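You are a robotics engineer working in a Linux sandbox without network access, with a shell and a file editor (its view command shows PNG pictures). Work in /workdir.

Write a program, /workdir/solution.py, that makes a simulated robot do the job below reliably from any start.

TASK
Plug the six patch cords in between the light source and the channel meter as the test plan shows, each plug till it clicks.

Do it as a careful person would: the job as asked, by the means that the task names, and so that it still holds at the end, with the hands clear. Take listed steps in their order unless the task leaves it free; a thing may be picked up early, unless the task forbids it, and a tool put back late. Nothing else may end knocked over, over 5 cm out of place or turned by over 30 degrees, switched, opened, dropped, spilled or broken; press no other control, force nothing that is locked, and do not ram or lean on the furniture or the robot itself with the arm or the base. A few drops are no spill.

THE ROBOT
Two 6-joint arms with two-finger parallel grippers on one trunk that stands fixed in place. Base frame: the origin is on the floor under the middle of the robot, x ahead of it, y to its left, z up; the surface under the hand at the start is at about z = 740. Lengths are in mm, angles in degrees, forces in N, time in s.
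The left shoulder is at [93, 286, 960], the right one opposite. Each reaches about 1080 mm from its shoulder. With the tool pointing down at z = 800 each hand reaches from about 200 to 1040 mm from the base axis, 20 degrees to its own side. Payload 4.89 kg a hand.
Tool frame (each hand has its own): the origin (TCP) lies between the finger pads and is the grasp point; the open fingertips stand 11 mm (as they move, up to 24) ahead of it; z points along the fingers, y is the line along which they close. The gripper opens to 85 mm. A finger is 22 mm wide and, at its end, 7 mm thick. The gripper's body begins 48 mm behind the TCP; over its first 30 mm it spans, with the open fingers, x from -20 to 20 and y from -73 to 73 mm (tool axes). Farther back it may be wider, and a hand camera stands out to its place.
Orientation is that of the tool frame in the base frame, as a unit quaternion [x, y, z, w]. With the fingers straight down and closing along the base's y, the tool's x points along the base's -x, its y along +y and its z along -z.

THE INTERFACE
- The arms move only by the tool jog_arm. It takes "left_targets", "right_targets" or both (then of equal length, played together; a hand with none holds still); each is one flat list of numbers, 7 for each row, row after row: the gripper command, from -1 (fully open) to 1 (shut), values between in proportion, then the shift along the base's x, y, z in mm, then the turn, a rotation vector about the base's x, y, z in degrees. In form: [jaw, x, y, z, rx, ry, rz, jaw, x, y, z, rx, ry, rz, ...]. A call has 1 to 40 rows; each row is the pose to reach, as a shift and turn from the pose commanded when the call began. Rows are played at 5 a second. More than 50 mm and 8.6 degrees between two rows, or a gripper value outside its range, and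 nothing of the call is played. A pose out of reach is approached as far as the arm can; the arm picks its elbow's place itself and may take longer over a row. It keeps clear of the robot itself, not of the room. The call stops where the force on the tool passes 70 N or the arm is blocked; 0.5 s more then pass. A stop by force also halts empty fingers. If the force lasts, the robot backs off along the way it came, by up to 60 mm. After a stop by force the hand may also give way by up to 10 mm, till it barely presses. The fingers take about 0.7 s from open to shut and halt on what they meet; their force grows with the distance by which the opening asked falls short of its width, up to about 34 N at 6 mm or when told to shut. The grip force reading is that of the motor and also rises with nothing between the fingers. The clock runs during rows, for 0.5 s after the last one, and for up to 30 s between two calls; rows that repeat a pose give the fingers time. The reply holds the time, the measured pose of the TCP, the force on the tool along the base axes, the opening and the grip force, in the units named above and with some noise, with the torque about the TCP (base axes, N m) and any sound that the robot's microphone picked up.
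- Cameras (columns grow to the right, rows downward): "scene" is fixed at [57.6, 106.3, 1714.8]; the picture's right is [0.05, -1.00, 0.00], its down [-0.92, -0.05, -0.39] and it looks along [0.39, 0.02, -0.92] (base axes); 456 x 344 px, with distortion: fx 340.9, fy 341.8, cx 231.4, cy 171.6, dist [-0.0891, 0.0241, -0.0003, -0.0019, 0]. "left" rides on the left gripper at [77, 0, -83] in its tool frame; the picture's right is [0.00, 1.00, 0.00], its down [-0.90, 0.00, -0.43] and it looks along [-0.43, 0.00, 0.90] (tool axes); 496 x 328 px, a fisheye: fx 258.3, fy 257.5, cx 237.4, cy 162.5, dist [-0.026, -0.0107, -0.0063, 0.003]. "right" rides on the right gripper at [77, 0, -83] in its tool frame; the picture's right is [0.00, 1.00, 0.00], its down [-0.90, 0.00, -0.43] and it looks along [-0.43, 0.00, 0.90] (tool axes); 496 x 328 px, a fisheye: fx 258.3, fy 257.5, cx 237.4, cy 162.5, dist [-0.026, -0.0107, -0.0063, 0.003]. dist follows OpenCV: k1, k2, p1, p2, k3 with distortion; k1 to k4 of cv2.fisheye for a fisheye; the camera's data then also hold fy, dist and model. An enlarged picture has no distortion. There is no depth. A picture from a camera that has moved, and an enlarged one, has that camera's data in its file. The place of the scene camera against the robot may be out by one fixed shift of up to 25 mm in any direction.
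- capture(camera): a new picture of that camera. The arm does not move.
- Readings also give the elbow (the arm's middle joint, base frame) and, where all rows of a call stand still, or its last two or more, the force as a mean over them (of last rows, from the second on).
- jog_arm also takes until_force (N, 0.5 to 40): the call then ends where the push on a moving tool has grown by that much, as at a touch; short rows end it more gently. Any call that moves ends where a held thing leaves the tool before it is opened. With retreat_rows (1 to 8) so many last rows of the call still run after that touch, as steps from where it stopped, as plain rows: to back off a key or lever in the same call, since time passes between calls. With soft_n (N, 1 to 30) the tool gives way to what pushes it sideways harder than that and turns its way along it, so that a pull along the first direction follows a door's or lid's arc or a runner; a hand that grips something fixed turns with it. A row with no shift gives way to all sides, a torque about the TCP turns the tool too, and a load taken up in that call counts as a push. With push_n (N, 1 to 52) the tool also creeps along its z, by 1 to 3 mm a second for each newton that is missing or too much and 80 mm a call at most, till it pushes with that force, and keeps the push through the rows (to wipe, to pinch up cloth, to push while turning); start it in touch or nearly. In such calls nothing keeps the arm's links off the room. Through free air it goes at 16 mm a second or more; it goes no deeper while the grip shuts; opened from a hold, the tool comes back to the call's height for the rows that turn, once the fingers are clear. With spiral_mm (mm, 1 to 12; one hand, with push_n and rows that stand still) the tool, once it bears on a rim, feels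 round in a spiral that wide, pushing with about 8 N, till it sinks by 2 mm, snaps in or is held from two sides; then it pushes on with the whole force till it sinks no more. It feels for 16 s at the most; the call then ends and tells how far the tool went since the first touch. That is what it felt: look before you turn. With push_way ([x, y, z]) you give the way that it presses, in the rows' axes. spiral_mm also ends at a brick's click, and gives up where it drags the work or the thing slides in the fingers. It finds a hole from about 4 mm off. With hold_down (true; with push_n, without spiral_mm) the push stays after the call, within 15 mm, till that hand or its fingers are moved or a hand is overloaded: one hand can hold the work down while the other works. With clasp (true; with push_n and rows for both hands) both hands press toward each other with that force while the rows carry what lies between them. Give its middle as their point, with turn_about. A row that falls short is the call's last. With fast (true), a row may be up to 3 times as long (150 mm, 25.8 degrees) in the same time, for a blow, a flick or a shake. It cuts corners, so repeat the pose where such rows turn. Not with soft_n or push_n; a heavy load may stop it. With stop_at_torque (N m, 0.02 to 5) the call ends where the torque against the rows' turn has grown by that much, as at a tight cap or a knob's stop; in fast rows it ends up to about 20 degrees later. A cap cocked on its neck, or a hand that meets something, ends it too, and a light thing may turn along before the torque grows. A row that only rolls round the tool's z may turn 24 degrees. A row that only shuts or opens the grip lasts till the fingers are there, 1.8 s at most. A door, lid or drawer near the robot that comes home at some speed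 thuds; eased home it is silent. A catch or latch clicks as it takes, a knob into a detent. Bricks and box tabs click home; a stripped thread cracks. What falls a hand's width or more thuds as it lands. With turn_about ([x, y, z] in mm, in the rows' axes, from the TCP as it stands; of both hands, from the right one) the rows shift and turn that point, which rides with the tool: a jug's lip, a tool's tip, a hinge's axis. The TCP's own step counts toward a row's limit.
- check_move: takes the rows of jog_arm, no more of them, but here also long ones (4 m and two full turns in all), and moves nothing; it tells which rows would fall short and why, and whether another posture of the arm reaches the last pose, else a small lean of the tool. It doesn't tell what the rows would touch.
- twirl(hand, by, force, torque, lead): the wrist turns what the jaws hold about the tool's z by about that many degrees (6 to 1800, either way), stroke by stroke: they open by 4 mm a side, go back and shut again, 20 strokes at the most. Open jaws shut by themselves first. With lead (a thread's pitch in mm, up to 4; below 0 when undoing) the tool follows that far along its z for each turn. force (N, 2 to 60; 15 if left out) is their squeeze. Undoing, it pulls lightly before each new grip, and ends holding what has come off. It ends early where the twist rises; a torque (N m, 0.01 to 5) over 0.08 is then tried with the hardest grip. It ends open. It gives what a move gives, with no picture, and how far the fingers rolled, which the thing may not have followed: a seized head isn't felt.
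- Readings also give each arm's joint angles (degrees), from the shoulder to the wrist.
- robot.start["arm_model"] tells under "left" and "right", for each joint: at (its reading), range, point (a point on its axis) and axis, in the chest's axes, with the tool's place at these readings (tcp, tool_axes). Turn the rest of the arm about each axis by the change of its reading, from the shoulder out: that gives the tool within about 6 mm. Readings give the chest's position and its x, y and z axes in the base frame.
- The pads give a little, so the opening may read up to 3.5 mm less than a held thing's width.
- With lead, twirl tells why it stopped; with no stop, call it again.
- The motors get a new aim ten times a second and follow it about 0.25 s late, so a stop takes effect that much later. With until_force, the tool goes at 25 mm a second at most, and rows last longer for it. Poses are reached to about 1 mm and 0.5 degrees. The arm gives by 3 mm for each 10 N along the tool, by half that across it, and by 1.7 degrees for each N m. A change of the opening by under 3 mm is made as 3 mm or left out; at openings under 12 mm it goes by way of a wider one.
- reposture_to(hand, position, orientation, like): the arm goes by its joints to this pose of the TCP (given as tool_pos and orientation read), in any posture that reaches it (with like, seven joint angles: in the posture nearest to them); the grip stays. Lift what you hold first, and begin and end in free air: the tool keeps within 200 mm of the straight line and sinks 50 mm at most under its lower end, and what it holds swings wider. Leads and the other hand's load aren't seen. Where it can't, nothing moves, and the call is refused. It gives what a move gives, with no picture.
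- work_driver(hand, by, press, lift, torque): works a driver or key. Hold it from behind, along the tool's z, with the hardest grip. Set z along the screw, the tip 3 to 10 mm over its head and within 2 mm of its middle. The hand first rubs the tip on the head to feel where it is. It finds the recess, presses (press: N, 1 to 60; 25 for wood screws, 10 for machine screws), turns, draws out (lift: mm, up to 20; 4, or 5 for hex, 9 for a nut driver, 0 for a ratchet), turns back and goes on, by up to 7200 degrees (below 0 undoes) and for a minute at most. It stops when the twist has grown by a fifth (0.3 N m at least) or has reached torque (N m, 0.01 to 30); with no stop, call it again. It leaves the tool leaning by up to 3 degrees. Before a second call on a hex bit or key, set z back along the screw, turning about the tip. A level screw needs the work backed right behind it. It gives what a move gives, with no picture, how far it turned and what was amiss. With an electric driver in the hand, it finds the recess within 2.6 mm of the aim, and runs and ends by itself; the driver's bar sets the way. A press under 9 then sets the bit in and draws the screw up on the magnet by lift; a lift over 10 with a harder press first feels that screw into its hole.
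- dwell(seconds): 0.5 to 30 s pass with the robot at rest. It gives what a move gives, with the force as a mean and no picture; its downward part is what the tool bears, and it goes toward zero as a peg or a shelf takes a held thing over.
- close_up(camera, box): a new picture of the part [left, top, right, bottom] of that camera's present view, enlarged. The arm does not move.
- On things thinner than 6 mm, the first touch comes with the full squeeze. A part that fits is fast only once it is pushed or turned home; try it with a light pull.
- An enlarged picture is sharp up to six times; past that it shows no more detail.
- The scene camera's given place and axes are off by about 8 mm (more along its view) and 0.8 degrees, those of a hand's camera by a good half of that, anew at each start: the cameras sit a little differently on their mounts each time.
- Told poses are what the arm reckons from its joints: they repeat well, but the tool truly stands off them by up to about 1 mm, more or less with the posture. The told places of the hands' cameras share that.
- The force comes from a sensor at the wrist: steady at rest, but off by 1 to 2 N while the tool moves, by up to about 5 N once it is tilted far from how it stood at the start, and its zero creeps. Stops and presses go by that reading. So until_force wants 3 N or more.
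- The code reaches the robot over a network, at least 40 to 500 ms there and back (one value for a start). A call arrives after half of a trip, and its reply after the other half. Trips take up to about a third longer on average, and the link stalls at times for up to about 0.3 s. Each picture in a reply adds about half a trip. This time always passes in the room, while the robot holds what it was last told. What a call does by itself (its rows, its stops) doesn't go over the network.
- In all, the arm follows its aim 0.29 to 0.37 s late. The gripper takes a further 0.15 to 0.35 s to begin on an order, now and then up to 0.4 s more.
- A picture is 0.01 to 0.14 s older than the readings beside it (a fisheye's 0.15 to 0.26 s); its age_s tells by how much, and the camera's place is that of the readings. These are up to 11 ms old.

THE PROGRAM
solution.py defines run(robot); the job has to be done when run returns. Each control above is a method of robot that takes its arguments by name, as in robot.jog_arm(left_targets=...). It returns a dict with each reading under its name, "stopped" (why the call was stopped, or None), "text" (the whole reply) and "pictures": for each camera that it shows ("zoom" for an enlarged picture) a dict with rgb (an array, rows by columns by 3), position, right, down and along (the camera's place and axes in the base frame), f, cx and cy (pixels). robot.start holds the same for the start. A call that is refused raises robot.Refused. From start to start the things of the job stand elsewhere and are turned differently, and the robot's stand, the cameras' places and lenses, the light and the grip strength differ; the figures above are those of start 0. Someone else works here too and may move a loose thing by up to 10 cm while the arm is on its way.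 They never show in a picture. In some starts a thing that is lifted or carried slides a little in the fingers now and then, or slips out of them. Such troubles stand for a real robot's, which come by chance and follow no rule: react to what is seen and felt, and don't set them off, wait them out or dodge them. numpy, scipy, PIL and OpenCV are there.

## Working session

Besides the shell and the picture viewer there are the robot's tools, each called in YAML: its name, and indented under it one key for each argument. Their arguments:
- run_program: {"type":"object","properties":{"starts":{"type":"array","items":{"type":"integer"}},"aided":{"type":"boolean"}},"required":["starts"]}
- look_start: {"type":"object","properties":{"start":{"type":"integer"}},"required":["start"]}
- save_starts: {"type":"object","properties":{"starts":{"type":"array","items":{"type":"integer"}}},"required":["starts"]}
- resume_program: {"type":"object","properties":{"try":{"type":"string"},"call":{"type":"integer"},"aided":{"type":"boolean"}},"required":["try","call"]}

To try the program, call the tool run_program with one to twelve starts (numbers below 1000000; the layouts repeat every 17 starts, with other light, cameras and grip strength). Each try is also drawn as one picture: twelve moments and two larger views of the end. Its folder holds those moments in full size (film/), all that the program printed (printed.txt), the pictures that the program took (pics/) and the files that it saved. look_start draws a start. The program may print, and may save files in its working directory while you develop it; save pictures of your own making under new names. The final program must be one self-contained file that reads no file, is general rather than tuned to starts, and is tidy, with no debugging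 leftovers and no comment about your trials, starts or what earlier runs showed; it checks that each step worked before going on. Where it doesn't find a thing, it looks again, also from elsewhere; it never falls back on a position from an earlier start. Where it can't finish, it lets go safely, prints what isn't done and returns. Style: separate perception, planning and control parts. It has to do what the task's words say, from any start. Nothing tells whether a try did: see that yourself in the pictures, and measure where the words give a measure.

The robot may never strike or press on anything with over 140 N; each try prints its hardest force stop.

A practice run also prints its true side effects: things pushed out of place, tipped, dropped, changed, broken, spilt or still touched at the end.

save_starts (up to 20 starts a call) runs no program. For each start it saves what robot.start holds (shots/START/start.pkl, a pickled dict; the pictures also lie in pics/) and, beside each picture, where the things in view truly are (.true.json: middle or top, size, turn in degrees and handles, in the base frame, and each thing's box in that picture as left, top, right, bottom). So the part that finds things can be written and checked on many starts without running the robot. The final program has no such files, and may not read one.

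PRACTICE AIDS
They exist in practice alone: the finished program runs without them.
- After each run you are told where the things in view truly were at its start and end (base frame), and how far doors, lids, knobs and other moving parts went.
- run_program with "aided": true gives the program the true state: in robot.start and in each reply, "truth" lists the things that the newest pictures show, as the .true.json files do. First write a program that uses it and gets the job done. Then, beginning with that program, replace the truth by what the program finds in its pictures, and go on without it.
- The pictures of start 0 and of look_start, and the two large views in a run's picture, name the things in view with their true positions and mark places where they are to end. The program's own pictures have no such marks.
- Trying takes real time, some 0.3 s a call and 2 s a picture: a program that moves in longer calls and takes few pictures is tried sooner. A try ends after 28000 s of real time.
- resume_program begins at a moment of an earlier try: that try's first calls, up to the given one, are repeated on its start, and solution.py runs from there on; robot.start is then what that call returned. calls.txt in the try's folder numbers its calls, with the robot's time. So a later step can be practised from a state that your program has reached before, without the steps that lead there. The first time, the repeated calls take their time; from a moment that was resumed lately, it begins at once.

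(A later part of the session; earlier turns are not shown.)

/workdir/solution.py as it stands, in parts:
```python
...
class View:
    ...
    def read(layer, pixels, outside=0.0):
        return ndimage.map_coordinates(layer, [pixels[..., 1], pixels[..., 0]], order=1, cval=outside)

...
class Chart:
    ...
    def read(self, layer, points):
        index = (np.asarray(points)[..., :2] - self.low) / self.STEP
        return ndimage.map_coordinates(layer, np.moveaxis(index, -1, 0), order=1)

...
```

run_program:
  starts: [130,91,115,117,97,85,88,92]

```text
start 130: the program ran to its end; ended at 1293 s after 585 calls; force stops 0; side effects: none; picture: runs/030_start130/film.png
truly, at the start (base frame, mm): orange patch cord middle [436.0, 207.0, 742.0]; orange plug middle [569.0, 171.0, 745.0], turned -115.0 degrees; orange plug middle [549.0, 127.0, 745.0], turned -115.0 degrees; blue patch cord middle [449.0, -31.0, 745.0]; blue plug middle [547.0, 65.0, 745.0], turned -58.0 degrees; blue plug middle [576.0, 25.0, 745.0], turned -55.0 degrees; teal patch cord middle [412.0, -37.0, 744.0]; teal plug middle [547.0, -22.0, 745.0], turned -101.0 degrees; teal plug middle [546.0, -74.0, 745.0], turned -84.0 degrees; green patch cord middle [456.0, -96.0, 743.0]; green plug middle [592.0, -115.0, 745.0], turned -106.0 degrees; green plug middle [579.0, -161.0, 745.0], turned -107.0 degrees; purple patch cord middle [405.0, -204.0, 742.0]; purple plug middle [543.0, -218.0, 745.0], turned -106.0 degrees; purple plug middle [530.0, -264.0, 745.0], turned -106.0 degrees; yellow patch cord middle [424.0, -337.0, 742.0]
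truly, at the end (base frame, mm): orange patch cord middle [528.0, -87.0, 762.0]; orange plug middle [642.0, -248.0, 785.0], turned -86.0 degrees; orange plug middle [619.0, 64.0, 785.0], turned -88.0 degrees; blue patch cord middle [578.0, -178.0, 776.0]; blue plug middle [645.0, -285.0, 785.0], turned -84.0 degrees; blue plug middle [621.0, -45.0, 785.0], turned -86.0 degrees; teal patch cord middle [558.0, -53.0, 765.0]; teal plug middle [617.0, 135.0, 785.0], turned -86.0 degrees; teal plug middle [639.0, -212.0, 785.0], turned -87.0 degrees; green patch cord middle [569.0, -114.0, 770.0]; green plug middle [621.0, -8.0, 785.0], turned -88.0 degrees; green plug middle [636.0, -177.0, 784.0], turned -86.0 degrees; purple patch cord middle [541.0, -151.0, 762.0]; purple plug middle [620.0, 28.0, 785.0], turned -88.0 degrees; purple plug middle [648.0, -320.0, 785.0], turned -86.0 degrees; yellow patch cord middle [526.0, -36.0, 764.0]
All six cords are plugged in as the test plan shows.
real 2348 s, in calls 2231 s

start 91: the program ran to its end; ended at 955 s after 459 calls; force stops 0; side effects: none; picture: runs/030_start91/film.png
truly, at the start (base frame, mm): orange patch cord middle [400.0, 158.0, 742.0]; orange plug middle [506.0, 245.0, 745.0], turned -61.0 degrees; orange plug middle [530.0, 203.0, 745.0], turned -61.0 degrees; blue patch cord middle [366.0, 74.0, 742.0]; blue plug middle [501.0, 105.0, 745.0], turned -87.0 degrees; blue plug middle [503.0, 57.0, 745.0], turned -87.0 degrees; teal patch cord middle [396.0, -11.0, 742.0]; teal plug middle [531.0, 15.0, 745.0], turned -89.0 degrees; teal plug middle [532.0, -33.0, 745.0], turned -89.0 degrees; green patch cord middle [349.0, -77.0, 742.0]; green plug middle [486.0, -64.0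, 745.0], turned -95.0 degrees; green plug middle [482.0, -112.0, 745.0], turned -95.0 degrees; purple patch cord middle [368.0, -171.0, 742.0]; purple plug middle [506.0, -162.0, 745.0], turned -96.0 degrees; purple plug middle [501.0, -210.0, 745.0], turned -96.0 degrees; yellow patch cord middle [346.0, -232.0, 742.0]
truly, at the end (base frame, mm): orange patch cord middle [489.0, -41.0, 768.0]; orange plug middle [588.0, -194.0, 785.0], turned -93.0 degrees; orange plug middle [584.0, 108.0, 785.0], turned -90.0 degrees; blue patch cord middle [482.0, -115.0, 755.0]; blue plug middle [587.0, -230.0, 785.0], turned -93.0 degrees; blue plug middle [584.0, 0.0, 785.0], turned -90.0 degrees; teal patch cord middle [522.0, -12.0, 771.0]; teal plug middle [584.0, 179.0, 785.0], turned -88.0 degrees; teal plug middle [590.0, -158.0, 785.0], turned -94.0 degrees; green patch cord middle [476.0, -70.0, 759.0]; green plug middle [584.0, 36.0, 785.0], turned -89.0 degrees; green plug middle [591.0, -122.0, 785.0], turned -93.0 degrees; purple patch cord middle [494.0, -102.0, 759.0]; purple plug middle [584.0, 72.0, 785.0], turned -89.0 degrees; purple plug middle [585.0, -266.0, 785.0], turned -93.0 degrees; yellow patch cord middle [486.0, 24.0, 760.0]
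All six cords are plugged in as the test plan shows.
real 1681 s, in calls 1581 s

start 115: the program ran to its end; ended at 1046 s after 466 calls; force stops 0; side effects: none; picture: runs/030_start115/film.png
truly, at the start (base frame, mm): orange patch cord middle [401.0, 277.0, 743.0]; orange plug middle [506.0, 366.0, 746.0], turned -60.0 degrees; orange plug middle [530.0, 325.0, 746.0], turned -60.0 degrees; blue patch cord middle [408.0, 319.0, 742.0]; blue plug middle [536.0, 268.0, 745.0], turned -122.0 degrees; blue plug middle [511.0, 227.0, 745.0], turned -121.0 degrees; teal patch cord middle [407.0, 101.0, 742.0]; teal plug middle [530.0, 165.0, 745.0], turned -72.0 degrees; teal plug middle [542.0, 120.0, 745.0], turned -77.0 degrees; green patch cord middle [395.0, 48.0, 742.0]; green plug middle [531.0, 72.0, 745.0], turned -87.0 degrees; green plug middle [532.0, 24.0, 745.0], turned -91.0 degrees; purple patch cord middle [329.0, -87.0, 743.0]; purple plug middle [433.0, 4.0, 745.0], turned -59.0 degrees; purple plug middle [457.0, -37.0, 745.0], turned -59.0 degrees; yellow patch cord middle [335.0, -163.0, 742.0]
truly, at the end (base frame, mm): orange patch cord middle [498.0, 108.0, 764.0]; orange plug middle [594.0, -45.0, 785.0], turned -92.0 degrees; orange plug middle [584.0, 258.0, 785.0], turned -89.0 degrees; blue patch cord middle [499.0, 75.0, 768.0]; blue plug middle [593.0, -81.0, 785.0], turned -92.0 degrees; blue plug middle [584.0, 150.0, 785.0], turned -90.0 degrees; teal patch cord middle [514.0, 148.0, 775.0]; teal plug middle [584.0, 330.0, 785.0], turned -89.0 degrees; teal plug middle [595.0, -9.0, 785.0], turned 87.0 degrees; green patch cord middle [503.0, 79.0, 765.0]; green plug middle [584.0, 186.0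, 785.0], turned -89.0 degrees; green plug middle [596.0, 27.0, 785.0], turned -92.0 degrees; purple patch cord middle [493.0, 49.0, 764.0]; purple plug middle [584.0, 222.0, 785.0], turned -89.0 degrees; purple plug middle [592.0, -117.0, 785.0], turned -92.0 degrees; yellow patch cord middle [475.0, 162.0, 769.0]
All six cords are plugged in as the test plan shows.
real 1824 s, in calls 1737 s

start 117: the program ran to its end; ended at 997 s after 467 calls; force stops 0; side effects: none; picture: runs/030_start117/film.png
truly, at the start (base frame, mm): orange patch cord middle [316.0, 233.0, 742.0]; orange plug middle [453.0, 253.0, 745.0], turned -92.0 degrees; orange plug middle [451.0, 205.0, 745.0], turned -92.0 degrees; blue patch cord middle [357.0, 114.0, 743.0]; blue plug middle [487.0, 159.0, 745.0], turned -81.0 degrees; blue plug middle [495.0, 112.0, 745.0], turned -82.0 degrees; teal patch cord middle [362.0, 72.0, 742.0]; teal plug middle [500.0, 69.0, 745.0], turned -101.0 degrees; teal plug middle [490.0, 22.0, 745.0], turned -102.0 degrees; green patch cord middle [294.0, -65.0, 743.0]; green plug middle [423.0, -19.0, 745.0], turned -83.0 degrees; green plug middle [433.0, -66.0, 746.0], turned -83.0 degrees; purple patch cord middle [342.0, -85.0, 743.0]; purple plug middle [476.0, -116.0, 745.0], turned -113.0 degrees; purple plug middle [458.0, -161.0, 745.0], turned -112.0 degrees; yellow patch cord middle [323.0, -288.0, 742.0]
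truly, at the end (base frame, mm): orange patch cord middle [437.0, 11.0, 767.0]; orange plug middle [521.0, -153.0, 785.0], turned -98.0 degrees; orange plug middle [534.0, 158.0, 785.0], turned -90.0 degrees; blue patch cord middle [406.0, -54.0, 758.0]; blue plug middle [534.0, 49.0, 785.0], turned -88.0 degrees; blue plug middle [516.0, -187.0, 785.0], turned -101.0 degrees; teal patch cord middle [445.0, 59.0, 757.0]; teal plug middle [534.0, 230.0, 785.0], turned -90.0 degrees; teal plug middle [526.0, -117.0, 785.0], turned -99.0 degrees; green patch cord middle [415.0, -29.0, 757.0]; green plug middle [534.0, 86.0, 785.0], turned -90.0 degrees; green plug middle [531.0, -82.0, 785.0], turned -98.0 degrees; purple patch cord middle [428.0, -41.0, 760.0]; purple plug middle [534.0, 122.0, 785.0], turned -89.0 degrees; purple plug middle [511.0, -224.0, 785.0], turned -99.0 degrees; yellow patch cord middle [419.0, 64.0, 769.0]
All six cords are plugged in as the test plan shows.
real 1620 s, in calls 1531 s

start 97: the program ran to its end; ended at 1181 s after 498 calls; force stops 0; side effects: none; picture: runs/030_start97/film.png
truly, at the start (base frame, mm): orange patch cord middle [446.0, 254.0, 742.0]; orange plug middle [581.0, 282.0, 745.0], turned -88.0 degrees; orange plug middle [582.0, 234.0, 745.0], turned -88.0 degrees; blue patch cord middle [399.0, 92.0, 743.0]; blue plug middle [518.0, 165.0, 745.0], turned -68.0 degrees; blue plug middle [533.0, 120.0, 745.0], turned -71.0 degrees; teal patch cord middle [450.0, 53.0, 742.0]; teal plug middle [587.0, 71.0, 745.0], turned -92.0 degrees; teal plug middle [585.0, 23.0, 745.0], turned -93.0 degrees; green patch cord middle [386.0, -6.0, 743.0]; green plug middle [516.0, -11.0,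 745.0], turned -97.0 degrees; green plug middle [516.0, -57.0, 745.0], turned -123.0 degrees; purple patch cord middle [424.0, -53.0, 743.0]; purple plug middle [542.0, -99.0, 745.0], turned -105.0 degrees; purple plug middle [534.0, -144.0, 745.0], turned -119.0 degrees; yellow patch cord middle [385.0, -224.0, 742.0]
truly, at the end (base frame, mm): orange patch cord middle [542.0, 9.0, 768.0]; orange plug middle [628.0, -146.0, 785.0], turned -93.0 degrees; orange plug middle [634.0, 157.0, 785.0], turned -89.0 degrees; blue patch cord middle [548.0, -61.0, 765.0]; blue plug middle [626.0, -183.0, 785.0], turned -93.0 degrees; blue plug middle [634.0, 50.0, 785.0], turned -91.0 degrees; teal patch cord middle [555.0, 56.0, 766.0]; teal plug middle [634.0, 230.0, 785.0], turned -89.0 degrees; teal plug middle [630.0, -111.0, 785.0], turned -92.0 degrees; green patch cord middle [562.0, -35.0, 769.0]; green plug middle [634.0, 86.0, 785.0], turned -90.0 degrees; green plug middle [631.0, -75.0, 784.0], turned 87.0 degrees; purple patch cord middle [585.0, -59.0, 779.0]; purple plug middle [634.0, 121.0, 785.0], turned -88.0 degrees; purple plug middle [625.0, -218.0, 785.0], turned -93.0 degrees; yellow patch cord middle [547.0, 43.0, 766.0]
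All six cords are plugged in as the test plan shows.
real 2164 s, in calls 2050 s

start 85: the program ran to its end; ended at 1061 s after 468 calls; force stops 0; side effects: none; picture: runs/030_start85/film.png
truly, at the start (base frame, mm): orange patch cord middle [318.0, 304.0, 742.0]; orange plug middle [455.0, 322.0, 745.0], turned -93.0 degrees; orange plug middle [452.0, 274.0, 745.0], turned -93.0 degrees; blue patch cord middle [347.0, 202.0, 742.0]; blue plug middle [484.0, 220.0, 745.0], turned -93.0 degrees; blue plug middle [481.0, 172.0, 745.0], turned -93.0 degrees; teal patch cord middle [306.0, 76.0, 742.0]; teal plug middle [433.0, 129.0, 745.0], turned -77.0 degrees; teal plug middle [444.0, 82.0, 745.0], turned -77.0 degrees; green patch cord middle [315.0, -65.0, 742.0]; green plug middle [421.0, 22.0, 745.0], turned -67.0 degrees; green plug middle [446.0, -20.0, 745.0], turned -62.0 degrees; purple patch cord middle [329.0, -77.0, 743.0]; purple plug middle [467.0, -68.0, 745.0], turned -98.0 degrees; purple plug middle [461.0, -117.0, 745.0], turned -95.0 degrees; yellow patch cord middle [333.0, -243.0, 742.0]
truly, at the end (base frame, mm): orange patch cord middle [423.0, 66.0, 764.0]; orange plug middle [517.0, -95.0, 785.0], turned -92.0 degrees; orange plug middle [527.0, 206.0, 785.0], turned -89.0 degrees; blue patch cord middle [429.0, 19.0, 760.0]; blue plug middle [516.0, -131.0, 785.0], turned -93.0 degrees; blue plug middle [528.0, 98.0, 785.0], turned -90.0 degrees; teal patch cord middle [439.0, 110.0, 764.0]; teal plug middle [526.0, 278.0, 785.0], turned -89.0 degrees; teal plug middle [518.0, -59.0, 785.0], turned -92.0 degrees; green patch cord middle [423.0, 48.0, 761.0]; green plug middle [528.0, 134.0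, 785.0], turned -88.0 degrees; green plug middle [519.0, -23.0, 785.0], turned -92.0 degrees; purple patch cord middle [426.0, 4.0, 763.0]; purple plug middle [527.0, 170.0, 785.0], turned -88.0 degrees; purple plug middle [515.0, -167.0, 785.0], turned -92.0 degrees; yellow patch cord middle [406.0, 117.0, 768.0]
All six cords are plugged in as the test plan shows.
real 1661 s, in calls 1572 s

start 88: the program ran to its end; ended at 1135 s after 459 calls; force stops 0; side effects: none; picture: runs/030_start88/film.png
truly, at the start (base frame, mm): orange patch cord middle [354.0, 334.0, 742.0]; orange plug middle [482.0, 384.0, 745.0], turned -78.0 degrees; orange plug middle [492.0, 337.0, 745.0], turned -78.0 degrees; blue patch cord middle [356.0, 261.0, 743.0]; blue plug middle [489.0, 228.0, 745.0], turned -111.0 degrees; blue plug middle [472.0, 184.0, 745.0], turned -112.0 degrees; teal patch cord middle [359.0, 76.0, 744.0]; teal plug middle [482.0, 132.0, 745.0], turned -79.0 degrees; teal plug middle [498.0, 87.0, 745.0], turned -77.0 degrees; green patch cord middle [364.0, 44.0, 742.0]; green plug middle [499.0, 43.0, 745.0], turned -93.0 degrees; green plug middle [495.0, -5.0, 745.0], turned -102.0 degrees; purple patch cord middle [334.0, -34.0, 742.0]; purple plug middle [469.0, -61.0, 745.0], turned -111.0 degrees; purple plug middle [452.0, -106.0, 745.0], turned -111.0 degrees; yellow patch cord middle [262.0, -240.0, 742.0]
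truly, at the end (base frame, mm): orange patch cord middle [446.0, 49.0, 770.0]; orange plug middle [541.0, -106.0, 785.0], turned -88.0 degrees; orange plug middle [534.0, 208.0, 785.0], turned -89.0 degrees; blue patch cord middle [442.0, -17.0, 762.0]; blue plug middle [543.0, -142.0, 785.0], turned -87.0 degrees; blue plug middle [534.0, 100.0, 785.0], turned -90.0 degrees; teal patch cord middle [453.0, 86.0, 761.0]; teal plug middle [534.0, 280.0, 785.0], turned -89.0 degrees; teal plug middle [539.0, -70.0, 785.0], turned -87.0 degrees; green patch cord middle [416.0, 40.0, 754.0]; green plug middle [534.0, 136.0, 785.0], turned -90.0 degrees; green plug middle [537.0, -35.0, 785.0], turned -87.0 degrees; purple patch cord middle [450.0, -13.0, 761.0]; purple plug middle [534.0, 172.0, 785.0], turned -89.0 degrees; purple plug middle [545.0, -178.0, 785.0], turned -87.0 degrees; yellow patch cord middle [420.0, 110.0, 768.0]
All six cords are plugged in as the test plan shows.
real 1713 s, in calls 1630 s

start 92: the program ran to its end; ended at 1084 s after 492 calls; force stops 0; side effects: none; picture: runs/030_start92/film.png
truly, at the start (base frame, mm): orange patch cord middle [331.0, 243.0, 742.0]; orange plug middle [466.0, 269.0, 745.0], turned -89.0 degrees; orange plug middle [467.0, 221.0, 745.0], turned -89.0 degrees; blue patch cord middle [301.0, 180.0, 743.0]; blue plug middle [439.0, 188.0, 745.0], turned -96.0 degrees; blue plug middle [433.0, 140.0, 745.0], turned -98.0 degrees; teal patch cord middle [337.0, 117.0, 742.0]; teal plug middle [470.0, 80.0, 745.0], turned -115.0 degrees; teal plug middle [449.0, 36.0, 745.0], turned -117.0 degrees; green patch cord middle [286.0, -15.0, 742.0]; green plug middle [424.0, -14.0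, 745.0], turned -99.0 degrees; green plug middle [416.0, -61.0, 745.0], turned -100.0 degrees; purple patch cord middle [280.0, -130.0, 743.0]; purple plug middle [418.0, -110.0, 745.0], turned -92.0 degrees; purple plug middle [414.0, -158.0, 746.0], turned -92.0 degrees; yellow patch cord middle [344.0, -175.0, 742.0]
truly, at the end (base frame, mm): orange patch cord middle [433.0, 8.0, 764.0]; orange plug middle [531.0, -158.0, 785.0], turned -95.0 degrees; orange plug middle [531.0, 154.0, 785.0], turned -86.0 degrees; blue patch cord middle [422.0, -52.0, 764.0]; blue plug middle [528.0, -193.0, 785.0], turned -96.0 degrees; blue plug middle [538.0, 46.0, 785.0], turned -87.0 degrees; teal patch cord middle [442.0, 51.0, 766.0]; teal plug middle [527.0, 226.0, 785.0], turned -86.0 degrees; teal plug middle [534.0, -122.0, 785.0], turned -95.0 degrees; green patch cord middle [412.0, -13.0, 755.0]; green plug middle [536.0, 82.0, 785.0], turned -86.0 degrees; green plug middle [537.0, -86.0, 785.0], turned -95.0 degrees; purple patch cord middle [444.0, -51.0, 758.0]; purple plug middle [533.0, 118.0, 785.0], turned -86.0 degrees; purple plug middle [525.0, -229.0, 785.0], turned -95.0 degrees; yellow patch cord middle [421.0, 54.0, 769.0]
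All six cords are plugged in as the test plan shows.
real 1704 s, in calls 1603 s
```

```bash
cd /workdir && ls runs | tail -9 && python3 dev/brief.py 030_start130 030_start91 030_start115 030_start117 030_start97 030_start85 030_start88 030_start92 2>&1 | cut -c1-220 | tail -80
```

```text
029_start74
030_start115
030_start117
030_start130
030_start85
030_start88
030_start91
030_start92
030_start97
  71 vio6 t1 @77(457,-161,-23) | 7.8/5N -1.0/14N*
 103 blu5 t1 @109(494,111,7) | 7.5/3N -0.3/14N*
 135 aquA t1 @142(499,69,-11) | 8.2/3N -0.7/12N*
 168 bluF t1 @174(487,159,22) | 7.8/5N 0.1/17N*
 200 greE t1 @206(423,-18,3) | 9.7/1Ns -1.4/13N*
 231 vioD t1 DRAG
 250 vioD t2 @256(422,-79,-32) back24 | 6.5/3N -0.4/19N*
 283 aqu3 t1 @289(490,23,-12) route4 | 7.8/5N -0.4/15N*
 319 oraC t1 @325(451,205,-2) route5 back24 | 7.3/3N -0.1/16N*
 355 ora4 t1 @361(452,253,-3) | 7.8/5N -0.4/16N*
 386 yel1 t1 @393(454,-248,7) | 7.6/5N 0.0/15N*
 419 yelB t1 @425(461,-295,0) | 7.2/4N -2.0/12N*
457 inspect 0 {0: -0.1, 1: -0.2, 2: -0.2, 3: -0.1, 4: -1.7, 5: 0.3}
466 inspect 1 {0: -0.3, 1: 0.2, 2: 0.0, 3: -0.1, 4: 0.4, 5: 0.1}
## 030_start97

  41 vio6 t1 @47(533,-144,-29) | 8.3/6N 0.1/17N*
  73 bluF t1 @80(533,120,18) | 8.2/7N -0.4/17N*
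 106 blu5 t1 @112(518,166,22) | 6.4/3N -0.6/15N*
 139 oraC t1 @145(582,234,2) | 7.9/-1Ns -0.3/15N*
 170 aquA t1 @176(587,71,-2) | 7.8/6N -0.2/17N*
 202 greE t1 @208(516,-10,-7) route5 back24 | 8.1/6N -1.1/15N*
 238 vioD t1 @244(547,-100,-29) route5 | 8.1/4N -1.5/13N*
 277 ora4 t1 @283(581,283,2) | 8.7/7N -0.4/14N*
 309 yel1 t1 @316(522,-215,-6) | 7.6/4N -0.9/14N*
 340 yelB t1 @346(518,-264,-5) | 7.5/4N -0.3/17N*
 373 aqu3 t1 @379(584,23,-3 z7 p-1 r6 s0.7) back24 | 8.1/6N -0.1/18N*
 409 gre2 t1 @415(571,66,-5 z18 p33 r47 s0.3) route5 closed0.00 !the fingers missed the
 440 gre2 t2 @446(577,53,-43 z12 p15 r20 s0.7) route4 back24 | 7.6/5N 0.6/18N*
488 inspect 0 {0: -1.9, 1: -0.4, 2: -0.4, 3: -0.2, 4: -1.8, 5: -1.8}
497 inspect 1 {0: -0.2, 1: 0.5, 2: -0.2, 3: -0.2, 4: -0.1, 5: -0.3}
## 030_start85

  41 vio6 t1 @47(461,-117,-5) | 7.3/2N -0.8/14N*
  77 gre2 t1 @83(447,-20,28) | 6.6/4N -0.6/17N*
 109 aquA t1 @116(434,129,13) | 7.0/3N -1.1/15N*
 142 greE t1 @148(421,22,23) | 7.3/3N -1.9/13N*
 176 aqu3 t1 @182(444,82,14) route4 | 7.6/4N -0.9/15N*
 212 bluF t1 @218(481,172,-3) | 8.2/5N -0.3/17N*
 244 vioD t1 @250(468,-67,-13) route4 | 7.2/2N -1.3/12N*
 282 blu5 t1 @288(484,220,-3) | 7.4/5N -0.1/17N*
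 315 oraC t1 @321(452,274,-3) route5 back24 | 7.3/5N -0.4/18N*
 351 ora4 t1 @357(455,322,-3) | 7.5/6N -0.1/16N*
 386 yel1 t1 @393(452,-174,20) route5 back24 | 6.9/5N -1.2/15N*
 422 yelB t1 @428(470,-219,19) | 7.1/3N -1.3/11N*
458 inspect 0 {0: -0.2, 1: -0.5, 2: -0.4, 3: -0.4, 4: -0.1, 5: -1.9}
467 inspect 1 {0: -0.1, 1: 0.1, 2: -0.2, 3: -0.2, 4: -0.2, 5: -0.3}
## 030_start88

  41 aqu3 t1 @47(499,87,13) | 8.0/4N -0.6/15N*
  73 gre2 t1 @79(495,-4,-12) | 6.8/3N -0.4/15N*
 105 greE t1 @112(498,44,-5) | 7.0/4N -1.6/13N*
 138 bluF t1 @144(471,184,-22) | 7.1/6N -0.8/17N*
 170 vio6 t1 @177(452,-106,-22) | 7.7/5N -1.5/12N*
 205 blu5 t1 @211(490,229,-22) | 7.5/3N -1.1/13N*
 240 aquA t1 @247(482,133,11) route4 back24 | 7.5/4N -1.0/14N*
 278 vioD t1 @284(467,-60,-28) route4 back24 | 7.2/3N -1.7/13N*
 315 oraC t1 @321(492,337,12) | 7.6/5N -0.5/16N*
 347 ora4 t1 @353(482,384,11) | 7.7/5N 0.0/16N*
 380 yel1 t1 @387(369,-152,29) | 6.5/5N 0.0/21N*
 413 yelB t1 @419(393,-196,35) | 7.6/4N -0.3/13N*
449 inspect 0 {0: -0.3, 1: -0.5, 2: -0.5, 3: -0.6, 4: -2.0, 5: -0.3}
458 inspect 1 {0: -0.3, 1: -1.9, 2: -0.0, 3: -0.4, 4: -0.3, 5: -0.4}
## 030_start92

  41 gre2 t1 @47(416,-62,-10) | 7.7/5N -0.8/14N*
  73 aqu3 t1 @79(449,36,-27) | 8.0/5N -0.8/17N*
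 105 bluF t1 @112(434,140,-9) | 7.2/4N -1.6/13N*
 138 oraC t1 @144(467,221,0) | 7.9/4N -0.7/14N*
 170 aquA t1 @176(471,80,-29) | 7.4/5N -1.3/16N*
 202 greE t1 @208(424,-13,-14) route5 closed1.50 !the fingers missed the
 232 greE t2 @238(465,-27,-19) route4 | 8.0/5N -0.9/14N*
 268 vio6 t1 @274(414,-158,-2) route5 | 7.0/4N -1.2/13N*
 305 vioD t1 @311(418,-111,-3) | 6.6/3N -0.5/17N*
 337 ora4 t1 @343(466,269,1) | 6.7/3N -0.6/17N*
 370 blu5 t1 @376(439,188,-8) route5 back24 | 7.0/4N -0.9/14N*
 407 yel1 t1 @413(474,-224,-31) route4 back24 | 6.9/4N -1.0/15N*
 444 yelB t1 @450(449,-265,-31) | 6.4/4N -1.2/15N*
482 inspect 0 {0: -0.2, 1: -0.5, 2: -0.3, 3: -0.5, 4: -1.8, 5: -1.8}
491 inspect 1 {0: -0.1, 1: 0.2, 2: 0.2, 3: -0.2, 4: -0.1, 5: -0.2}
```

View /workdir/runs/030_start130/film.png

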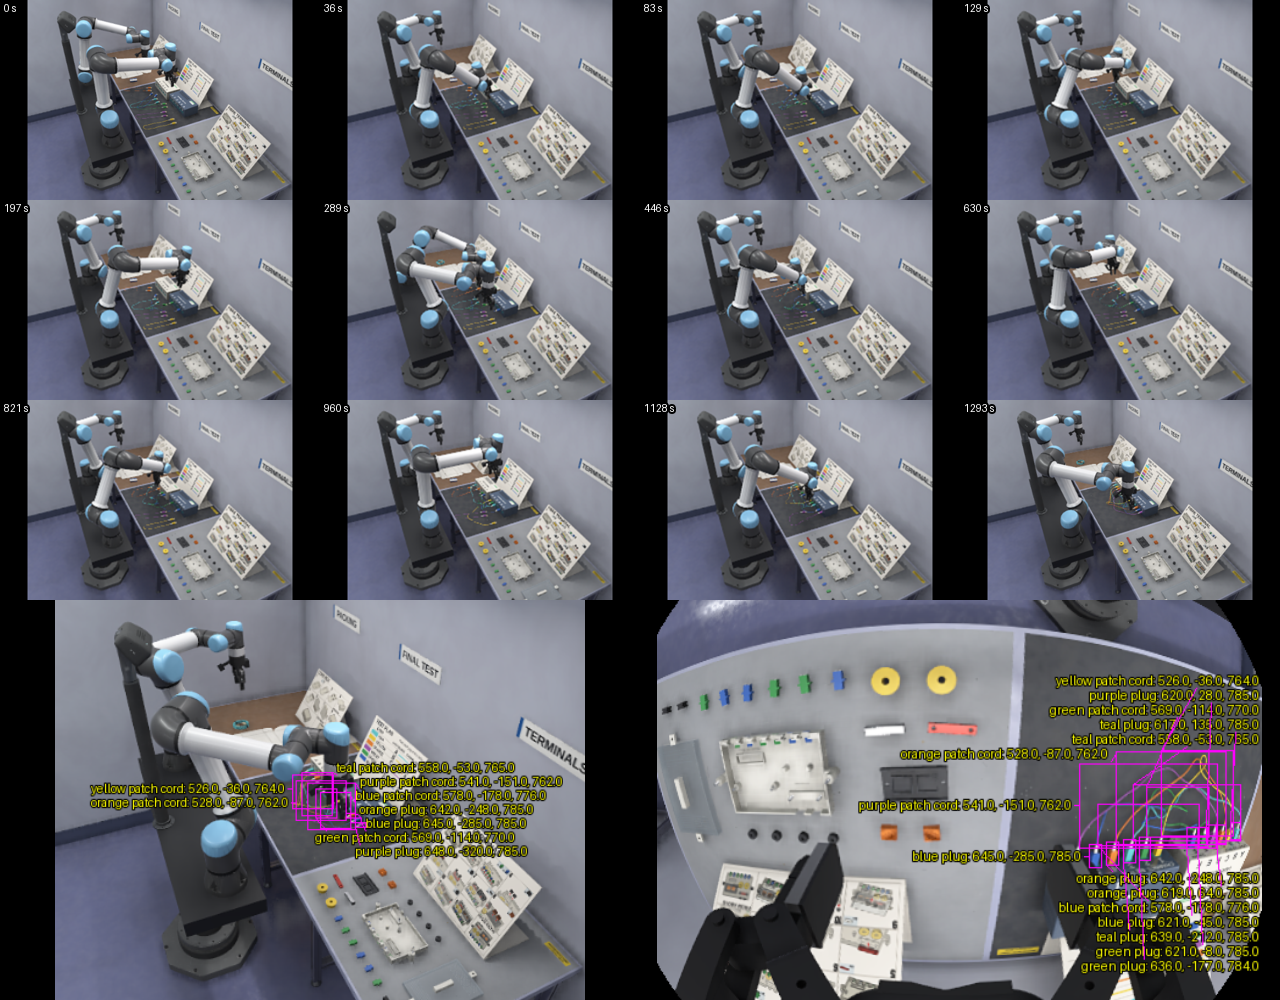

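```bash
cd /workdir && python3 dev/brief.py 030_start130 030_start91 030_start115 2>&1 | cut -c1-220; cat dev/build.sh
```

```text
## 030_start130

  41 gre2 t1 @47(579,-162,-17) | 7.6/3N -1.5/13N*
  73 blu5 t1 @79(547,64,32) | 7.4/5N -0.6/15N*
 108 oraC t1 @115(548,127,-25) | 7.8/4N -0.6/16N*
 143 aquA t1 @149(547,-23,-11) route4 | 6.6/1N -1.9/12N*
 181 bluF t1 @187(573,25,44) | 8.0/6N -0.0/18N*
 213 greE t1 @220(589,-129,-34 z9 p-3 r85 s0.8) closed11.20 LAY
 239 greE t2 @245(547,15,15 z13 p16 r35 s0.8) route5 | 7.3/3N 0.3/18N*
 276 aqu3 t1 @282(529,-38,91 z13 p21 r2 s0.8) route4 closed1.90 !the fingers missed the
 304 aqu3 t2 @310(526,-43,102 z9 p11 r3 s0.7) route5 back24 !the cord holds back
 343 aqu3 t3 @349(533,-38,124 z17 p23 r38 s0.6) route5 closed0.00 !the fingers missed the
 372 aqu3 t4 @378(530,-1,114 z9 p7 r26 s0.6) | 6.9/4N -0.1/20N*
 404 yel1 t1 @410(562,-329,-7) | 7.5/5N -0.5/18N*
 436 yelB t1 @442(557,-376,-7) | 8.0/4N -0.6/15N*
 471 vio6 t1 @477(530,-265,-16) back24 | 7.2/5N -1.2/15N*
 504 vioD t1 @510(543,-218,-19) route5 back24 | 7.9/5N -0.8/16N*
 539 ora4 t1 @545(569,170,-26) | 7.0/3N -1.1/15N*
576 inspect 0 {0: -1.5, 1: -0.0, 2: 0.0, 3: -0.3, 4: -0.1, 5: 0.8}
584 inspect 1 {0: -0.5, 1: 0.2, 2: -0.2, 3: -0.6, 4: -0.2, 5: -0.4}
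## 030_start91

  41 gre2 t1 @47(482,-111,-5) | 6.7/3N -0.2/15N*
  73 aquA t1 @80(532,15,1) | 7.2/4N -1.1/14N*
 106 greE t1 @112(487,-65,-8) | 7.2/3N -1.6/13N*
 142 aqu3 t1 @149(532,-31,1) | 8.0/6N -0.8/15N*
 175 bluF t1 @181(503,59,3) | 7.6/4N -1.2/15N*
 206 vio6 t1 @212(501,-208,-6) | 6.5/4N -0.5/17N*
 236 vioD t1 @242(506,-160,-6) | 7.2/2N -1.3/13N*
 270 blu5 t1 @276(501,107,2) route5 back24 | 6.3/4N -0.8/17N*
 313 yel1 t1 @319(483,-250,-18) back24 | 7.6/5N -0.6/16N*
 346 yelB t1 @352(469,-296,-18) | 7.5/3N 0.1/16N*
 379 oraC t1 @386(530,202,30 z7 p1 r1 s0.8) | 7.6/4N -1.6/13N*
 414 ora4 t1 @420(507,245,30 z3 p-1 r6 s0.7) | 7.0/3N -1.2/14N*
449 inspect 0 {0: -1.6, 1: -0.4, 2: -0.6, 3: -0.6, 4: -0.5, 5: -2.1}
458 inspect 1 {0: 0.2, 1: 0.2, 2: 0.4, 3: -0.2, 4: 0.1, 5: 0.1}
## 030_start115

  41 gre2 t1 @47(532,24,-1) | 7.3/4N -0.5/16N*
  73 oraC t1 @80(530,325,30) | 6.7/4N -1.6/16N*
 108 aquA t1 @114(530,166,18) | 7.1/5N -1.2/16N*
 140 ora4 t1 @146(506,366,30) | 7.9/3N -1.2/13N*
 173 bluF t1 @179(512,204,40) route4 back24 | 7.2/4N -1.8/13N*
 210 greE t1 @216(531,71,-11) | 7.6/3N -0.9/14N*
 242 vio6 t1 @249(458,-37,31) | 6.9/4N -1.1/16N*
 275 aqu3 t1 @282(536,146,-8) route4 back24 | 6.9/4N -1.3/14N*
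 315 vioD t1 @321(433,5,31) back24 | 7.6/4N -1.7/15N*
 352 blu5 t1 @358(536,267,-27 z7 p0 r-0 s0.8) route4 back24 | 6.9/5N -0.8/17N*
 390 yel1 t1 @396(468,-126,5) | 8.4/7N -0.8/15N*
 422 yelB t1 @428(473,-174,3) | 7.2/4N -0.8/16N*
457 inspect 0 {0: -0.2, 1: -0.5, 2: -0.4, 3: -0.6, 4: -1.8, 5: -0.1}
465 inspect 1 {0: -0.2, 1: -1.8, 2: -0.1, 3: -0.2, 4: -0.2, 5: -0.3}
#!/bin/bash
cd /workdir
if [ "$1" = final ]; then cat src/*.py | grep -v '#DBG' > solution.py; else cat src/*.py $1 dev/tail.py > solution.py; fi
python3 -c "compile(open('/workdir/solution.py').read(),'s','exec')" && wc -l solution.py
```

```bash
cd /workdir && dev/build.sh final && grep -n "dbg\|DBG\|open(\|pickle\|truth" solution.py; python3 -m pyflakes solution.py 2>&1 | head; python3 -c "import ast;ast.parse(open('solution.py').read())"; sed -n 1,440p solution.py
```

```text
1954 solution.py
python3.13: No module named pyflakes
"""Plug six patch cords in between a light source and a channel meter, as the test plan shows.

Lengths are in mm and angles in degrees, in the robot's base frame unless stated otherwise.
"""
import itertools
from collections import Counter
from contextlib import suppress
from dataclasses import dataclass, field, replace
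from functools import cache, cached_property

import cv2
import numpy as np
from scipy import ndimage
from scipy.optimize import least_squares, linear_sum_assignment
from scipy.spatial.transform import Rotation

# ----------------------------------------------------------------------------------------------
# Shapes of the things
# ----------------------------------------------------------------------------------------------
BENCH_Z = 740.0

# An instrument. Its frame: origin in the middle of the socket row, x into the panel, y to the left.
CASE_WIDTH, CASE_DEPTH, CASE_HEIGHT = 250.0, 135.0, 92.0
SOCKET_HEIGHT = 45.0
SOCKET_Z = BENCH_Z + SOCKET_HEIGHT
SOCKET_Y = 36.0 * np.array([2.5, 1.5, 0.5, -0.5, -1.5, -2.5])
BEZEL_HALF, BEZEL_OFFSET = (11.6, 7.4), (0.42, -0.1, -0.12)
RIM_HALF = (7.1, 4.05)

# A plug. Its frame: origin in the middle of the body's front face, x toward the tips, y to the left.
BODY_LENGTH, BODY_HALF = 27.0, (6.87, 5.37)
TIP_LENGTH, TIP_HALF = 11.1, (5.72, 2.65)
BOOT_END = -43.0
RESTING_Z = BENCH_Z + 5.5
CORD_LENGTH = 445.0
PLUG_MIDDLE = np.array([-16.0, 0.0, 0.0])

HUES = {"orange": 24, "yellow": 48, "green": 135, "aqua": 186, "blue": 221, "violet": 283}
MAT_TONE = np.array([0.985, 1.0, 1.06])

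UP = np.array([0.0, 0.0, 1.0])


# ----------------------------------------------------------------------------------------------
# Geometry
# ----------------------------------------------------------------------------------------------
def turn(axes, angles):
    return Rotation.from_euler(axes, angles, degrees=True).as_matrix()


def heading(yaw):
    return np.array([np.cos(np.radians(yaw)), np.sin(np.radians(yaw)), 0.0])


def wrap(angle):
    return (angle + 180.0) % 360.0 - 180.0


def grid(*axes):
    """All combinations of the given coordinates, one to a row."""
    return np.stack(np.meshgrid(*axes, indexing="ij"), -1).reshape(-1, len(axes)).astype(float)


def span(low, high, step):
    return np.linspace(low, high, int(np.ceil((high - low) / step)) + 1)


def placed(points, places, z):
    """Flat points (x, y) laid out at each of the places (x, y, yaw), at the height z."""
    cos, sin = np.cos(np.radians(places[:, 2:])), np.sin(np.radians(places[:, 2:]))
    x = places[:, :1] + cos * points[:, 0] - sin * points[:, 1]
    y = places[:, 1:2] + sin * points[:, 0] + cos * points[:, 1]
    return np.stack([x, y, np.full_like(x, z)], -1)


@dataclass(eq=False)
class Pose:
    """A frame's origin and axes. Called with points in that frame, it gives them in the outer one."""
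    p: np.ndarray
    R: np.ndarray

    def __call__(self, points):
        return np.asarray(points, float) @ self.R.T + self.p

    def __matmul__(self, other):
        return Pose(self(other.p), self.R @ other.R)

    @property
    def inverse(self):
        return Pose(-self.p @ self.R, self.R.T)

    @property
    def yaw(self):
        return float(np.degrees(np.arctan2(self.R[1, 0], self.R[0, 0])))

    @property
    def pitch(self):
        """How far the x axis points up."""
        return float(np.degrees(np.arcsin(self.R[2, 0])))

    def shifted(self, shift):
        return Pose(self.p + shift, self.R)

    def at_height(self, z):
        return Pose(np.append(self.p[:2], z), self.R)

    def nudged(self, shift=(0, 0, 0), twist=(0, 0, 0), pivot=(0, 0, 0)):
        """This pose after a shift and a turn about a pivot, all in its own axes."""
        axes = Rotation.from_rotvec(twist, degrees=True).as_matrix()
        return self @ Pose(np.asarray(shift, float) + pivot - axes @ pivot, axes)


IDENTITY = Pose(np.zeros(3), np.eye(3))


def level_pose(x, y, z, yaw):
    return Pose(np.array([x, y, z], float), turn("z", yaw))


# ----------------------------------------------------------------------------------------------
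# Perception: pictures
# ----------------------------------------------------------------------------------------------
def ramp(value, low, high):
    return np.clip((value - low) / (high - low), 0.0, 1.0)


class View:
    """A picture with its camera. `mount` is the camera's true pose in the pose that is told."""

    def __init__(self, picture, mount=IDENTITY):
        self.picture = picture
        axes = np.array([picture["right"], picture["down"], picture["along"]], float).T
        self.told = Pose(np.array(picture["position"], float), Rotation.from_matrix(axes).as_matrix())
        self.pose = self.told @ mount
        self.size = np.array(picture["rgb"].shape[1::-1])
        self.focal = np.array([picture["f"], picture.get("fy", picture["f"])], float)
        self.centre = np.array([picture["cx"], picture["cy"]], float)
        self.gains = picture.get("gains", np.ones(3))
        self.colours = {}

    def pixels(self, local):
        """Pixels of points that are given in the camera's axes."""
        if self.picture.get("model") == "fisheye":
            radius = np.hypot(local[..., 0], local[..., 1]) + 1e-9
            angle = np.arctan2(radius, local[..., 2])
            bent = angle * np.polyval([*np.asarray(self.picture["dist"])[3::-1], 1.0], angle ** 2)
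            return local[..., :2] * (bent / radius)[..., None] * self.focal + self.centre
        return local[..., :2] / np.maximum(local[..., 2:], 1e-3) * self.focal + self.centre

    def project(self, points):
        return self.pixels(self.pose.inverse(points))

    def on_level(self, pixels, z):
        """Where the rays of an enlarged picture's pixels meet the height z."""
        flat = (np.asarray(pixels, float) - self.centre) / self.focal
        rays = np.concatenate([flat, np.ones_like(flat[..., :1])], -1) @ self.pose.R.T
        return self.pose.p + rays * (z - self.pose.p[2]) / rays[..., 2:]

    def shows(self, pixels, margin=0):
        return np.all((pixels >= margin) & (pixels <= self.size - 1 - margin), axis=-1)

    def clear_of(self, solids, margin=0):
        """A layer that is 0 where the convex solids (given by their corners) are seen, and 1 elsewhere."""
        mask = np.ones(self.size[::-1], np.uint8)
        for solid in solids:
            if np.all(self.pose.inverse(solid)[:, 2] > 20):
                cv2.fillConvexPoly(mask, cv2.convexHull(np.rint(self.project(solid)).astype(np.int32)), 0)
        return cv2.erode(mask, np.ones((2 * margin + 1, 2 * margin + 1), np.uint8)).astype(np.float32)

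    def mm_per_pixel(self, point):
        return self.pose.inverse(point)[..., 2] / self.focal[0]

    @staticmethod
    def read(layer, pixels, outside=0.0):
        return ndimage.map_coordinates(layer, [pixels[..., 1], pixels[..., 0]], order=1, cval=outside)

    def sample(self, layer, points, outside=0.0):
        return self.read(layer, self.project(points), outside)

    @cached_property
    def raw(self):
        return cv2.GaussianBlur(np.asarray(self.picture["rgb"], np.float32) / 255, (0, 0), 0.8)

    @cached_property
    def rgb(self):
        """The picture without its camera's colour cast. What is clipped stays the brightest."""
        gains = self.gains + (self.gains.max() - self.gains) * ramp(self.raw, 0.95, 0.99)
        return (self.raw * gains).astype(np.float32)

    def gains_from_mat(self):
        """The factors that undo the colour cast, from a picture that shows mostly the mat."""
        gains = MAT_TONE * np.median(self.raw[..., 1:2] / np.maximum(self.raw, 0.02), axis=(0, 1))
        return np.clip(gains / gains.mean(), 0.75, 1.3)

    @cached_property
    def hsv(self):
        return np.moveaxis(cv2.cvtColor(self.rgb, cv2.COLOR_RGB2HSV), -1, 0)

    @cached_property
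    def grey(self):
        return self.rgb.mean(axis=2)

    @cached_property
    def whiteness(self):
        return self.rgb.min(axis=2)

    @cached_property
    def pale(self):
        """Rises from the bench to a plug's white and cream parts."""
        return (self.whiteness + self.rgb[..., :2].min(axis=2)) / 2

    @cached_property
    def light(self):
        """How surely each pixel is white or cream, from 0 to 1."""
        bench = np.percentile(self.pale, 35)
        return ramp(self.pale, bench + 0.08, bench + 0.25) * ramp(self.hsv[1], 0.45, 0.32)

    @cached_property
    def teal(self):
        return self.rgb[..., 1] - self.rgb[..., 0]

    @cached_property
    def bezel(self):
        hue, saturation, _ = self.hsv
        return ramp(np.abs(hue - HUES["aqua"]), 24, 12) * ramp(saturation, 0.15, 0.4)

    def tint(self, name):
        """The saturation of all that has roughly a cord's hue, in light and shade alike."""
        if ("tint", name) not in self.colours:
            hue, _, value = self.hsv
            near = ramp(np.abs(wrap(hue - HUES[name])), 55, 40)
            washed_out = 0.25 * self.colour(name) * ramp(value, 0.8, 0.92)
            self.colours["tint", name] = np.maximum(near * (value - self.whiteness) / (value + 0.08), washed_out)
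        return self.colours["tint", name]

    def colour(self, name):
        """How surely each pixel has a cord's colour, from 0 to 1."""
        if name not in self.colours:
            hue, saturation, value = self.hsv
            least = {"orange": 0.35, "yellow": 0.3, "green": 0.18, "blue": 0.3}.get(name, 0.2)
            # Gloss lowers the saturation but leaves the chroma.
            strength = np.maximum(ramp(saturation, least, least + 0.11), ramp(saturation * value, 0.23, 0.3))
            if name in ("green", "aqua"):
                # Where the picture is clipped, any trace of them counts that the camera's cast cannot give to white.
                trace = saturation - 0.6 * np.ptp(self.gains)
                strength = np.maximum(strength, ramp(trace, 0.02, 0.08) * ramp(value, 0.75, 0.88))
            if name in ("orange", "yellow"):
                # Where red is clipped, both drift toward green.
                hue, border = wrap(hue), 38 + 5 * ramp(self.raw[..., 0], 0.95, 0.99)
                near = (ramp(hue, 0, 10) * ramp(hue - border, 2, -2) if name == "orange"
                        else ramp(hue, 80, 66) * ramp(hue - border, -2, 2))
            else:
                width = {"green": 30, "aqua": 20, "blue": 20, "violet": 35}[name]
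                near = ramp(np.abs(hue - HUES[name]), width, width - 8)
            self.colours[name] = near * strength * ramp(value, 0.1, 0.2)
        return self.colours[name]


@dataclass
class Edges:
    """Edge points seen in one view: each model point belongs on the line through `pixels` across `normals`."""
    view: View
    points: np.ndarray
    pixels: np.ndarray
    normals: np.ndarray
    mm_per_pixel: np.ndarray
    sought: int

    def misfit(self, pose, mount=None):
        camera = self.view.pose if mount is None else self.view.told @ mount
        seen = self.view.pixels((camera.inverse @ pose)(self.points))
        return np.sum((seen - self.pixels) * self.normals, axis=1) * self.mm_per_pixel


def find_edges(view, layer, pose, points, along, outward, reach, contrast):
    """Look from model edge points, across the edge, for the steepest fall of a layer toward the outside."""
    at = view.project(pose(points))
    tangent = view.project(pose(points + 0.1 * along)) - at
    normals = tangent[:, ::-1] * [1, -1] / (np.linalg.norm(tangent, axis=1, keepdims=True) + 1e-9)
    normals *= np.sign(np.sum((view.project(pose(points + 0.1 * outward)) - at) * normals, axis=1))[:, None]
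    scale = view.mm_per_pixel(pose(points))
    if not len(points):
        return Edges(view, points, at, normals, scale, 0)
    count = int(np.ceil(2 * max(reach / np.median(scale), 1.5))) + 3
    steps = np.arange(-count, count + 1) * 0.5
    lines = at[:, None] + steps[:, None] * normals[:, None]
    side = normals[:, None, ::-1] * [1, -1]
    profile = sum(view.read(layer, lines + k * side, np.nan) for k in (-1.5, 0, 1.5)) / 3
    fall = np.nan_to_num(profile[:, :-4] - profile[:, 4:])
    best = 1 + np.argmax(fall[:, 1:-1], axis=1)
    before, peak, after = (fall[np.arange(len(fall)), best + k] for k in (-1, 0, 1))
    good = (peak > contrast) & (peak >= before) & (peak >= after) & view.shows(at, 3)
    offset = steps[best + 2] + 0.25 * (before - after) / np.minimum(before - 2 * peak + after, -1e-6)
    return Edges(view, points[good], (at + offset[:, None] * normals)[good], normals[good], scale[good], len(points))


def fit_pose(pose, edges, slack, softness, pivot=(0, 0, 0)):
    """Move a pose onto the edges. `slack` is how far each of its six coordinates may be off (0: fixed)."""
    slack = np.asarray(slack, float)
    free = slack > 0

    def moved(values):
        step = np.zeros(6)
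        step[free] = values
        return pose.nudged(step[:3], step[3:], pivot)

    def residuals(values):
        trial = moved(values)
        misfit = np.concatenate([e.misfit(trial) for e in edges])
        return np.concatenate([damped(misfit / softness), values / slack[free]])

    return moved(least_squares(residuals, np.zeros(free.sum()), max_nfev=30).x)


def damped(residuals):
    """Residuals whose squares follow the Cauchy loss, so that stray edges count little."""
    return np.sign(residuals) * np.sqrt(np.log1p(residuals ** 2))


def agreement(edges, pose):
    """The share of the edge points sought that were found where the pose has them."""
    found = sum(np.sum(np.abs(e.misfit(pose)) < np.maximum(0.3, 0.8 * e.mm_per_pixel)) for e in edges)
    return float(found / max(sum(e.sought for e in edges), 1))


# ----------------------------------------------------------------------------------------------
# Perception: instruments and camera calibration
# ----------------------------------------------------------------------------------------------
def outline(half, count):
    """Points on a rectangle in the panel's plane, with the directions along and out of its sides."""
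    points, along, outward = [], [], []
    for axis, sign in itertools.product((1, 2), (-1, 1)):
        other = 3 - axis
        for share in np.linspace(-0.75, 0.75, count):
            points.append(np.eye(3)[axis] * sign * half[axis - 1] + np.eye(3)[other] * share * half[other - 1])
            along.append(np.eye(3)[other])
            outward.append(np.eye(3)[axis] * sign)
    return np.array(points), np.array(along), np.array(outward)


def bezel_map(views, xs, ys, z):
    """How much each place at the sockets' height looks like the middle of a teal bezel."""
    ring = outline((9.1, 6.0), 3)[0]
    around = np.vstack([outline((15.0, 11.0), 3)[0], grid([0], [-3, 0, 3], [0])])
    places = grid(xs, ys, [z])[:, None]
    scores = [v.sample(v.bezel, places + ring).mean(axis=1) - v.sample(v.bezel, places + around).mean(axis=1)
              for v in views]
    return np.max(scores, axis=0).reshape(len(xs), len(ys))


def find_rows(views, middle, reach, yaws, count=1):
    """The best rows of six bezels near `middle`, each as its pose and its six scores."""
    step = 1.5
    xs = middle[0] + np.arange(-reach[0] - 60, reach[0] + 60, step)
    ys = middle[1] + np.arange(-reach[1] - 96, reach[1] + 96, step)
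    scores = bezel_map(views, xs, ys, middle[2])
    trials = grid(xs[40:-40], ys[64:-64], yaws)
    angle = np.radians(trials[:, 2:])
    index = [(trials[:, :1] - np.sin(angle) * SOCKET_Y - xs[0]) / step,
             (trials[:, 1:2] + np.cos(angle) * SOCKET_Y - ys[0]) / step]
    each = scores[tuple(np.clip(np.rint(i).astype(int), 0, n - 1) for i, n in zip(index, scores.shape))]
    total = each.sum(axis=1)
    rows = []
    for _ in range(count):
        best = np.argmax(total)
        x, y, yaw = trials[best]
        rows.append((level_pose(x, y, middle[2], yaw), each[best]))
        total[np.abs(trials[:, 1] - y) < CASE_WIDTH - 15] = -np.inf
    return rows


def row_ends(view, panel, hiding, unseen):
    """Whether both ends of the row show a bezel, as they don't where the row is taken one socket off."""
    ring, bezel = outline((9.1, 6.0), 3)[0], np.where(view.clear_of(hiding), view.bezel, unseen)
    return all(view.sample(bezel, panel(ring + [0, y, 0]), unseen).mean() > 0.15 for y in SOCKET_Y[[0, -1]])


def bezel_edges(view, panel, reach, hiding=(), places=slice(None)):
    """The bezels' edges in a view, but for those behind the solids in `hiding`."""
    ys = SOCKET_Y[places]
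    outer, inner = outline(BEZEL_HALF, 5), outline(RIM_HALF, 4)
    points = np.vstack([np.vstack([outer[0] + BEZEL_OFFSET, inner[0]]) + [0, y, 0] for y in ys])
    along = np.tile(np.vstack([outer[1], inner[1]]), (len(ys), 1))
    outward = np.tile(np.vstack([outer[2], -inner[2]]), (len(ys), 1))
    seen = view.sample(view.clear_of(hiding, 3), panel(points)) > 0.99
    return find_edges(view, view.teal, panel, points[seen], along[seen], outward[seen], reach, 0.03)


def refine_panel(views, panel, slack, hiding=(), reaches=(2.0, 1.0, 0.6), places=slice(None)):
    """Fit a panel's pose to the bezels' edges; returns it with the share of them that agrees."""
    for reach in reaches:
        edges = [bezel_edges(view, panel, reach, hiding, places) for view in views]
        panel = fit_pose(panel, edges, slack, reach / 4)
    return panel, agreement(edges, panel)


def calibrate(views, panel):
    """The camera's mount and the panel's pose, from views of one panel out of several directions."""
    edges = []
    for view in views:
        seen, scores = find_rows([view], panel.p, (22, 16), panel.yaw + span(-5, 5, 1))[0]
        seen, share = refine_panel([view], seen, [10, 10, 10, 2, 0, 5])
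        if np.sum(scores > 0.3) >= 4 and share > 0.4:
            edges.append(bezel_edges(view, seen, 0.6))
    if len(edges) < 4:
        return None

    def unpack(values):
        return IDENTITY.nudged(values[:3], values[3:6]), panel.nudged([*values[6:8], 0], [0, 0, values[8]])

    def misfit(values):
        mount, pose = unpack(values)
        return np.concatenate([e.misfit(pose, mount) for e in edges])

    values = np.zeros(9)
    for softness in (3.0, 0.3):
        values = least_squares(lambda v: np.concatenate([damped(misfit(v) / softness), v[:3] / 3, v[3:6] / 0.3]),
                               values).x
    return unpack(values) if np.median(np.abs(misfit(values))) < 0.35 else None


# ----------------------------------------------------------------------------------------------
# Perception: plugs
# ----------------------------------------------------------------------------------------------
def slab(xs, half):
    return grid(xs, [-half[0], half[0]], [-half[1], half[1]])


def hoop(x, radius):
    angles = np.linspace(0, 2 * np.pi, 16, endpoint=False)
    return np.stack([np.full(16, x), radius * np.cos(angles), radius * np.sin(angles)], axis=1)


BODY = np.vstack([slab([0, 1.8 - BODY_LENGTH], BODY_HALF), slab([-BODY_LENGTH], (5.5, 4.2))])
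TIPS = np.vstack([slab([0, TIP_LENGTH - 1.4], TIP_HALF), slab([TIP_LENGTH], (4.8, 1.6))])
BOOT = np.vstack([hoop(-BODY_LENGTH, 3.5), hoop(-31.0, 3.3), hoop(BOOT_END, 2.05)])


@dataclass(eq=False)
class Plug:
```

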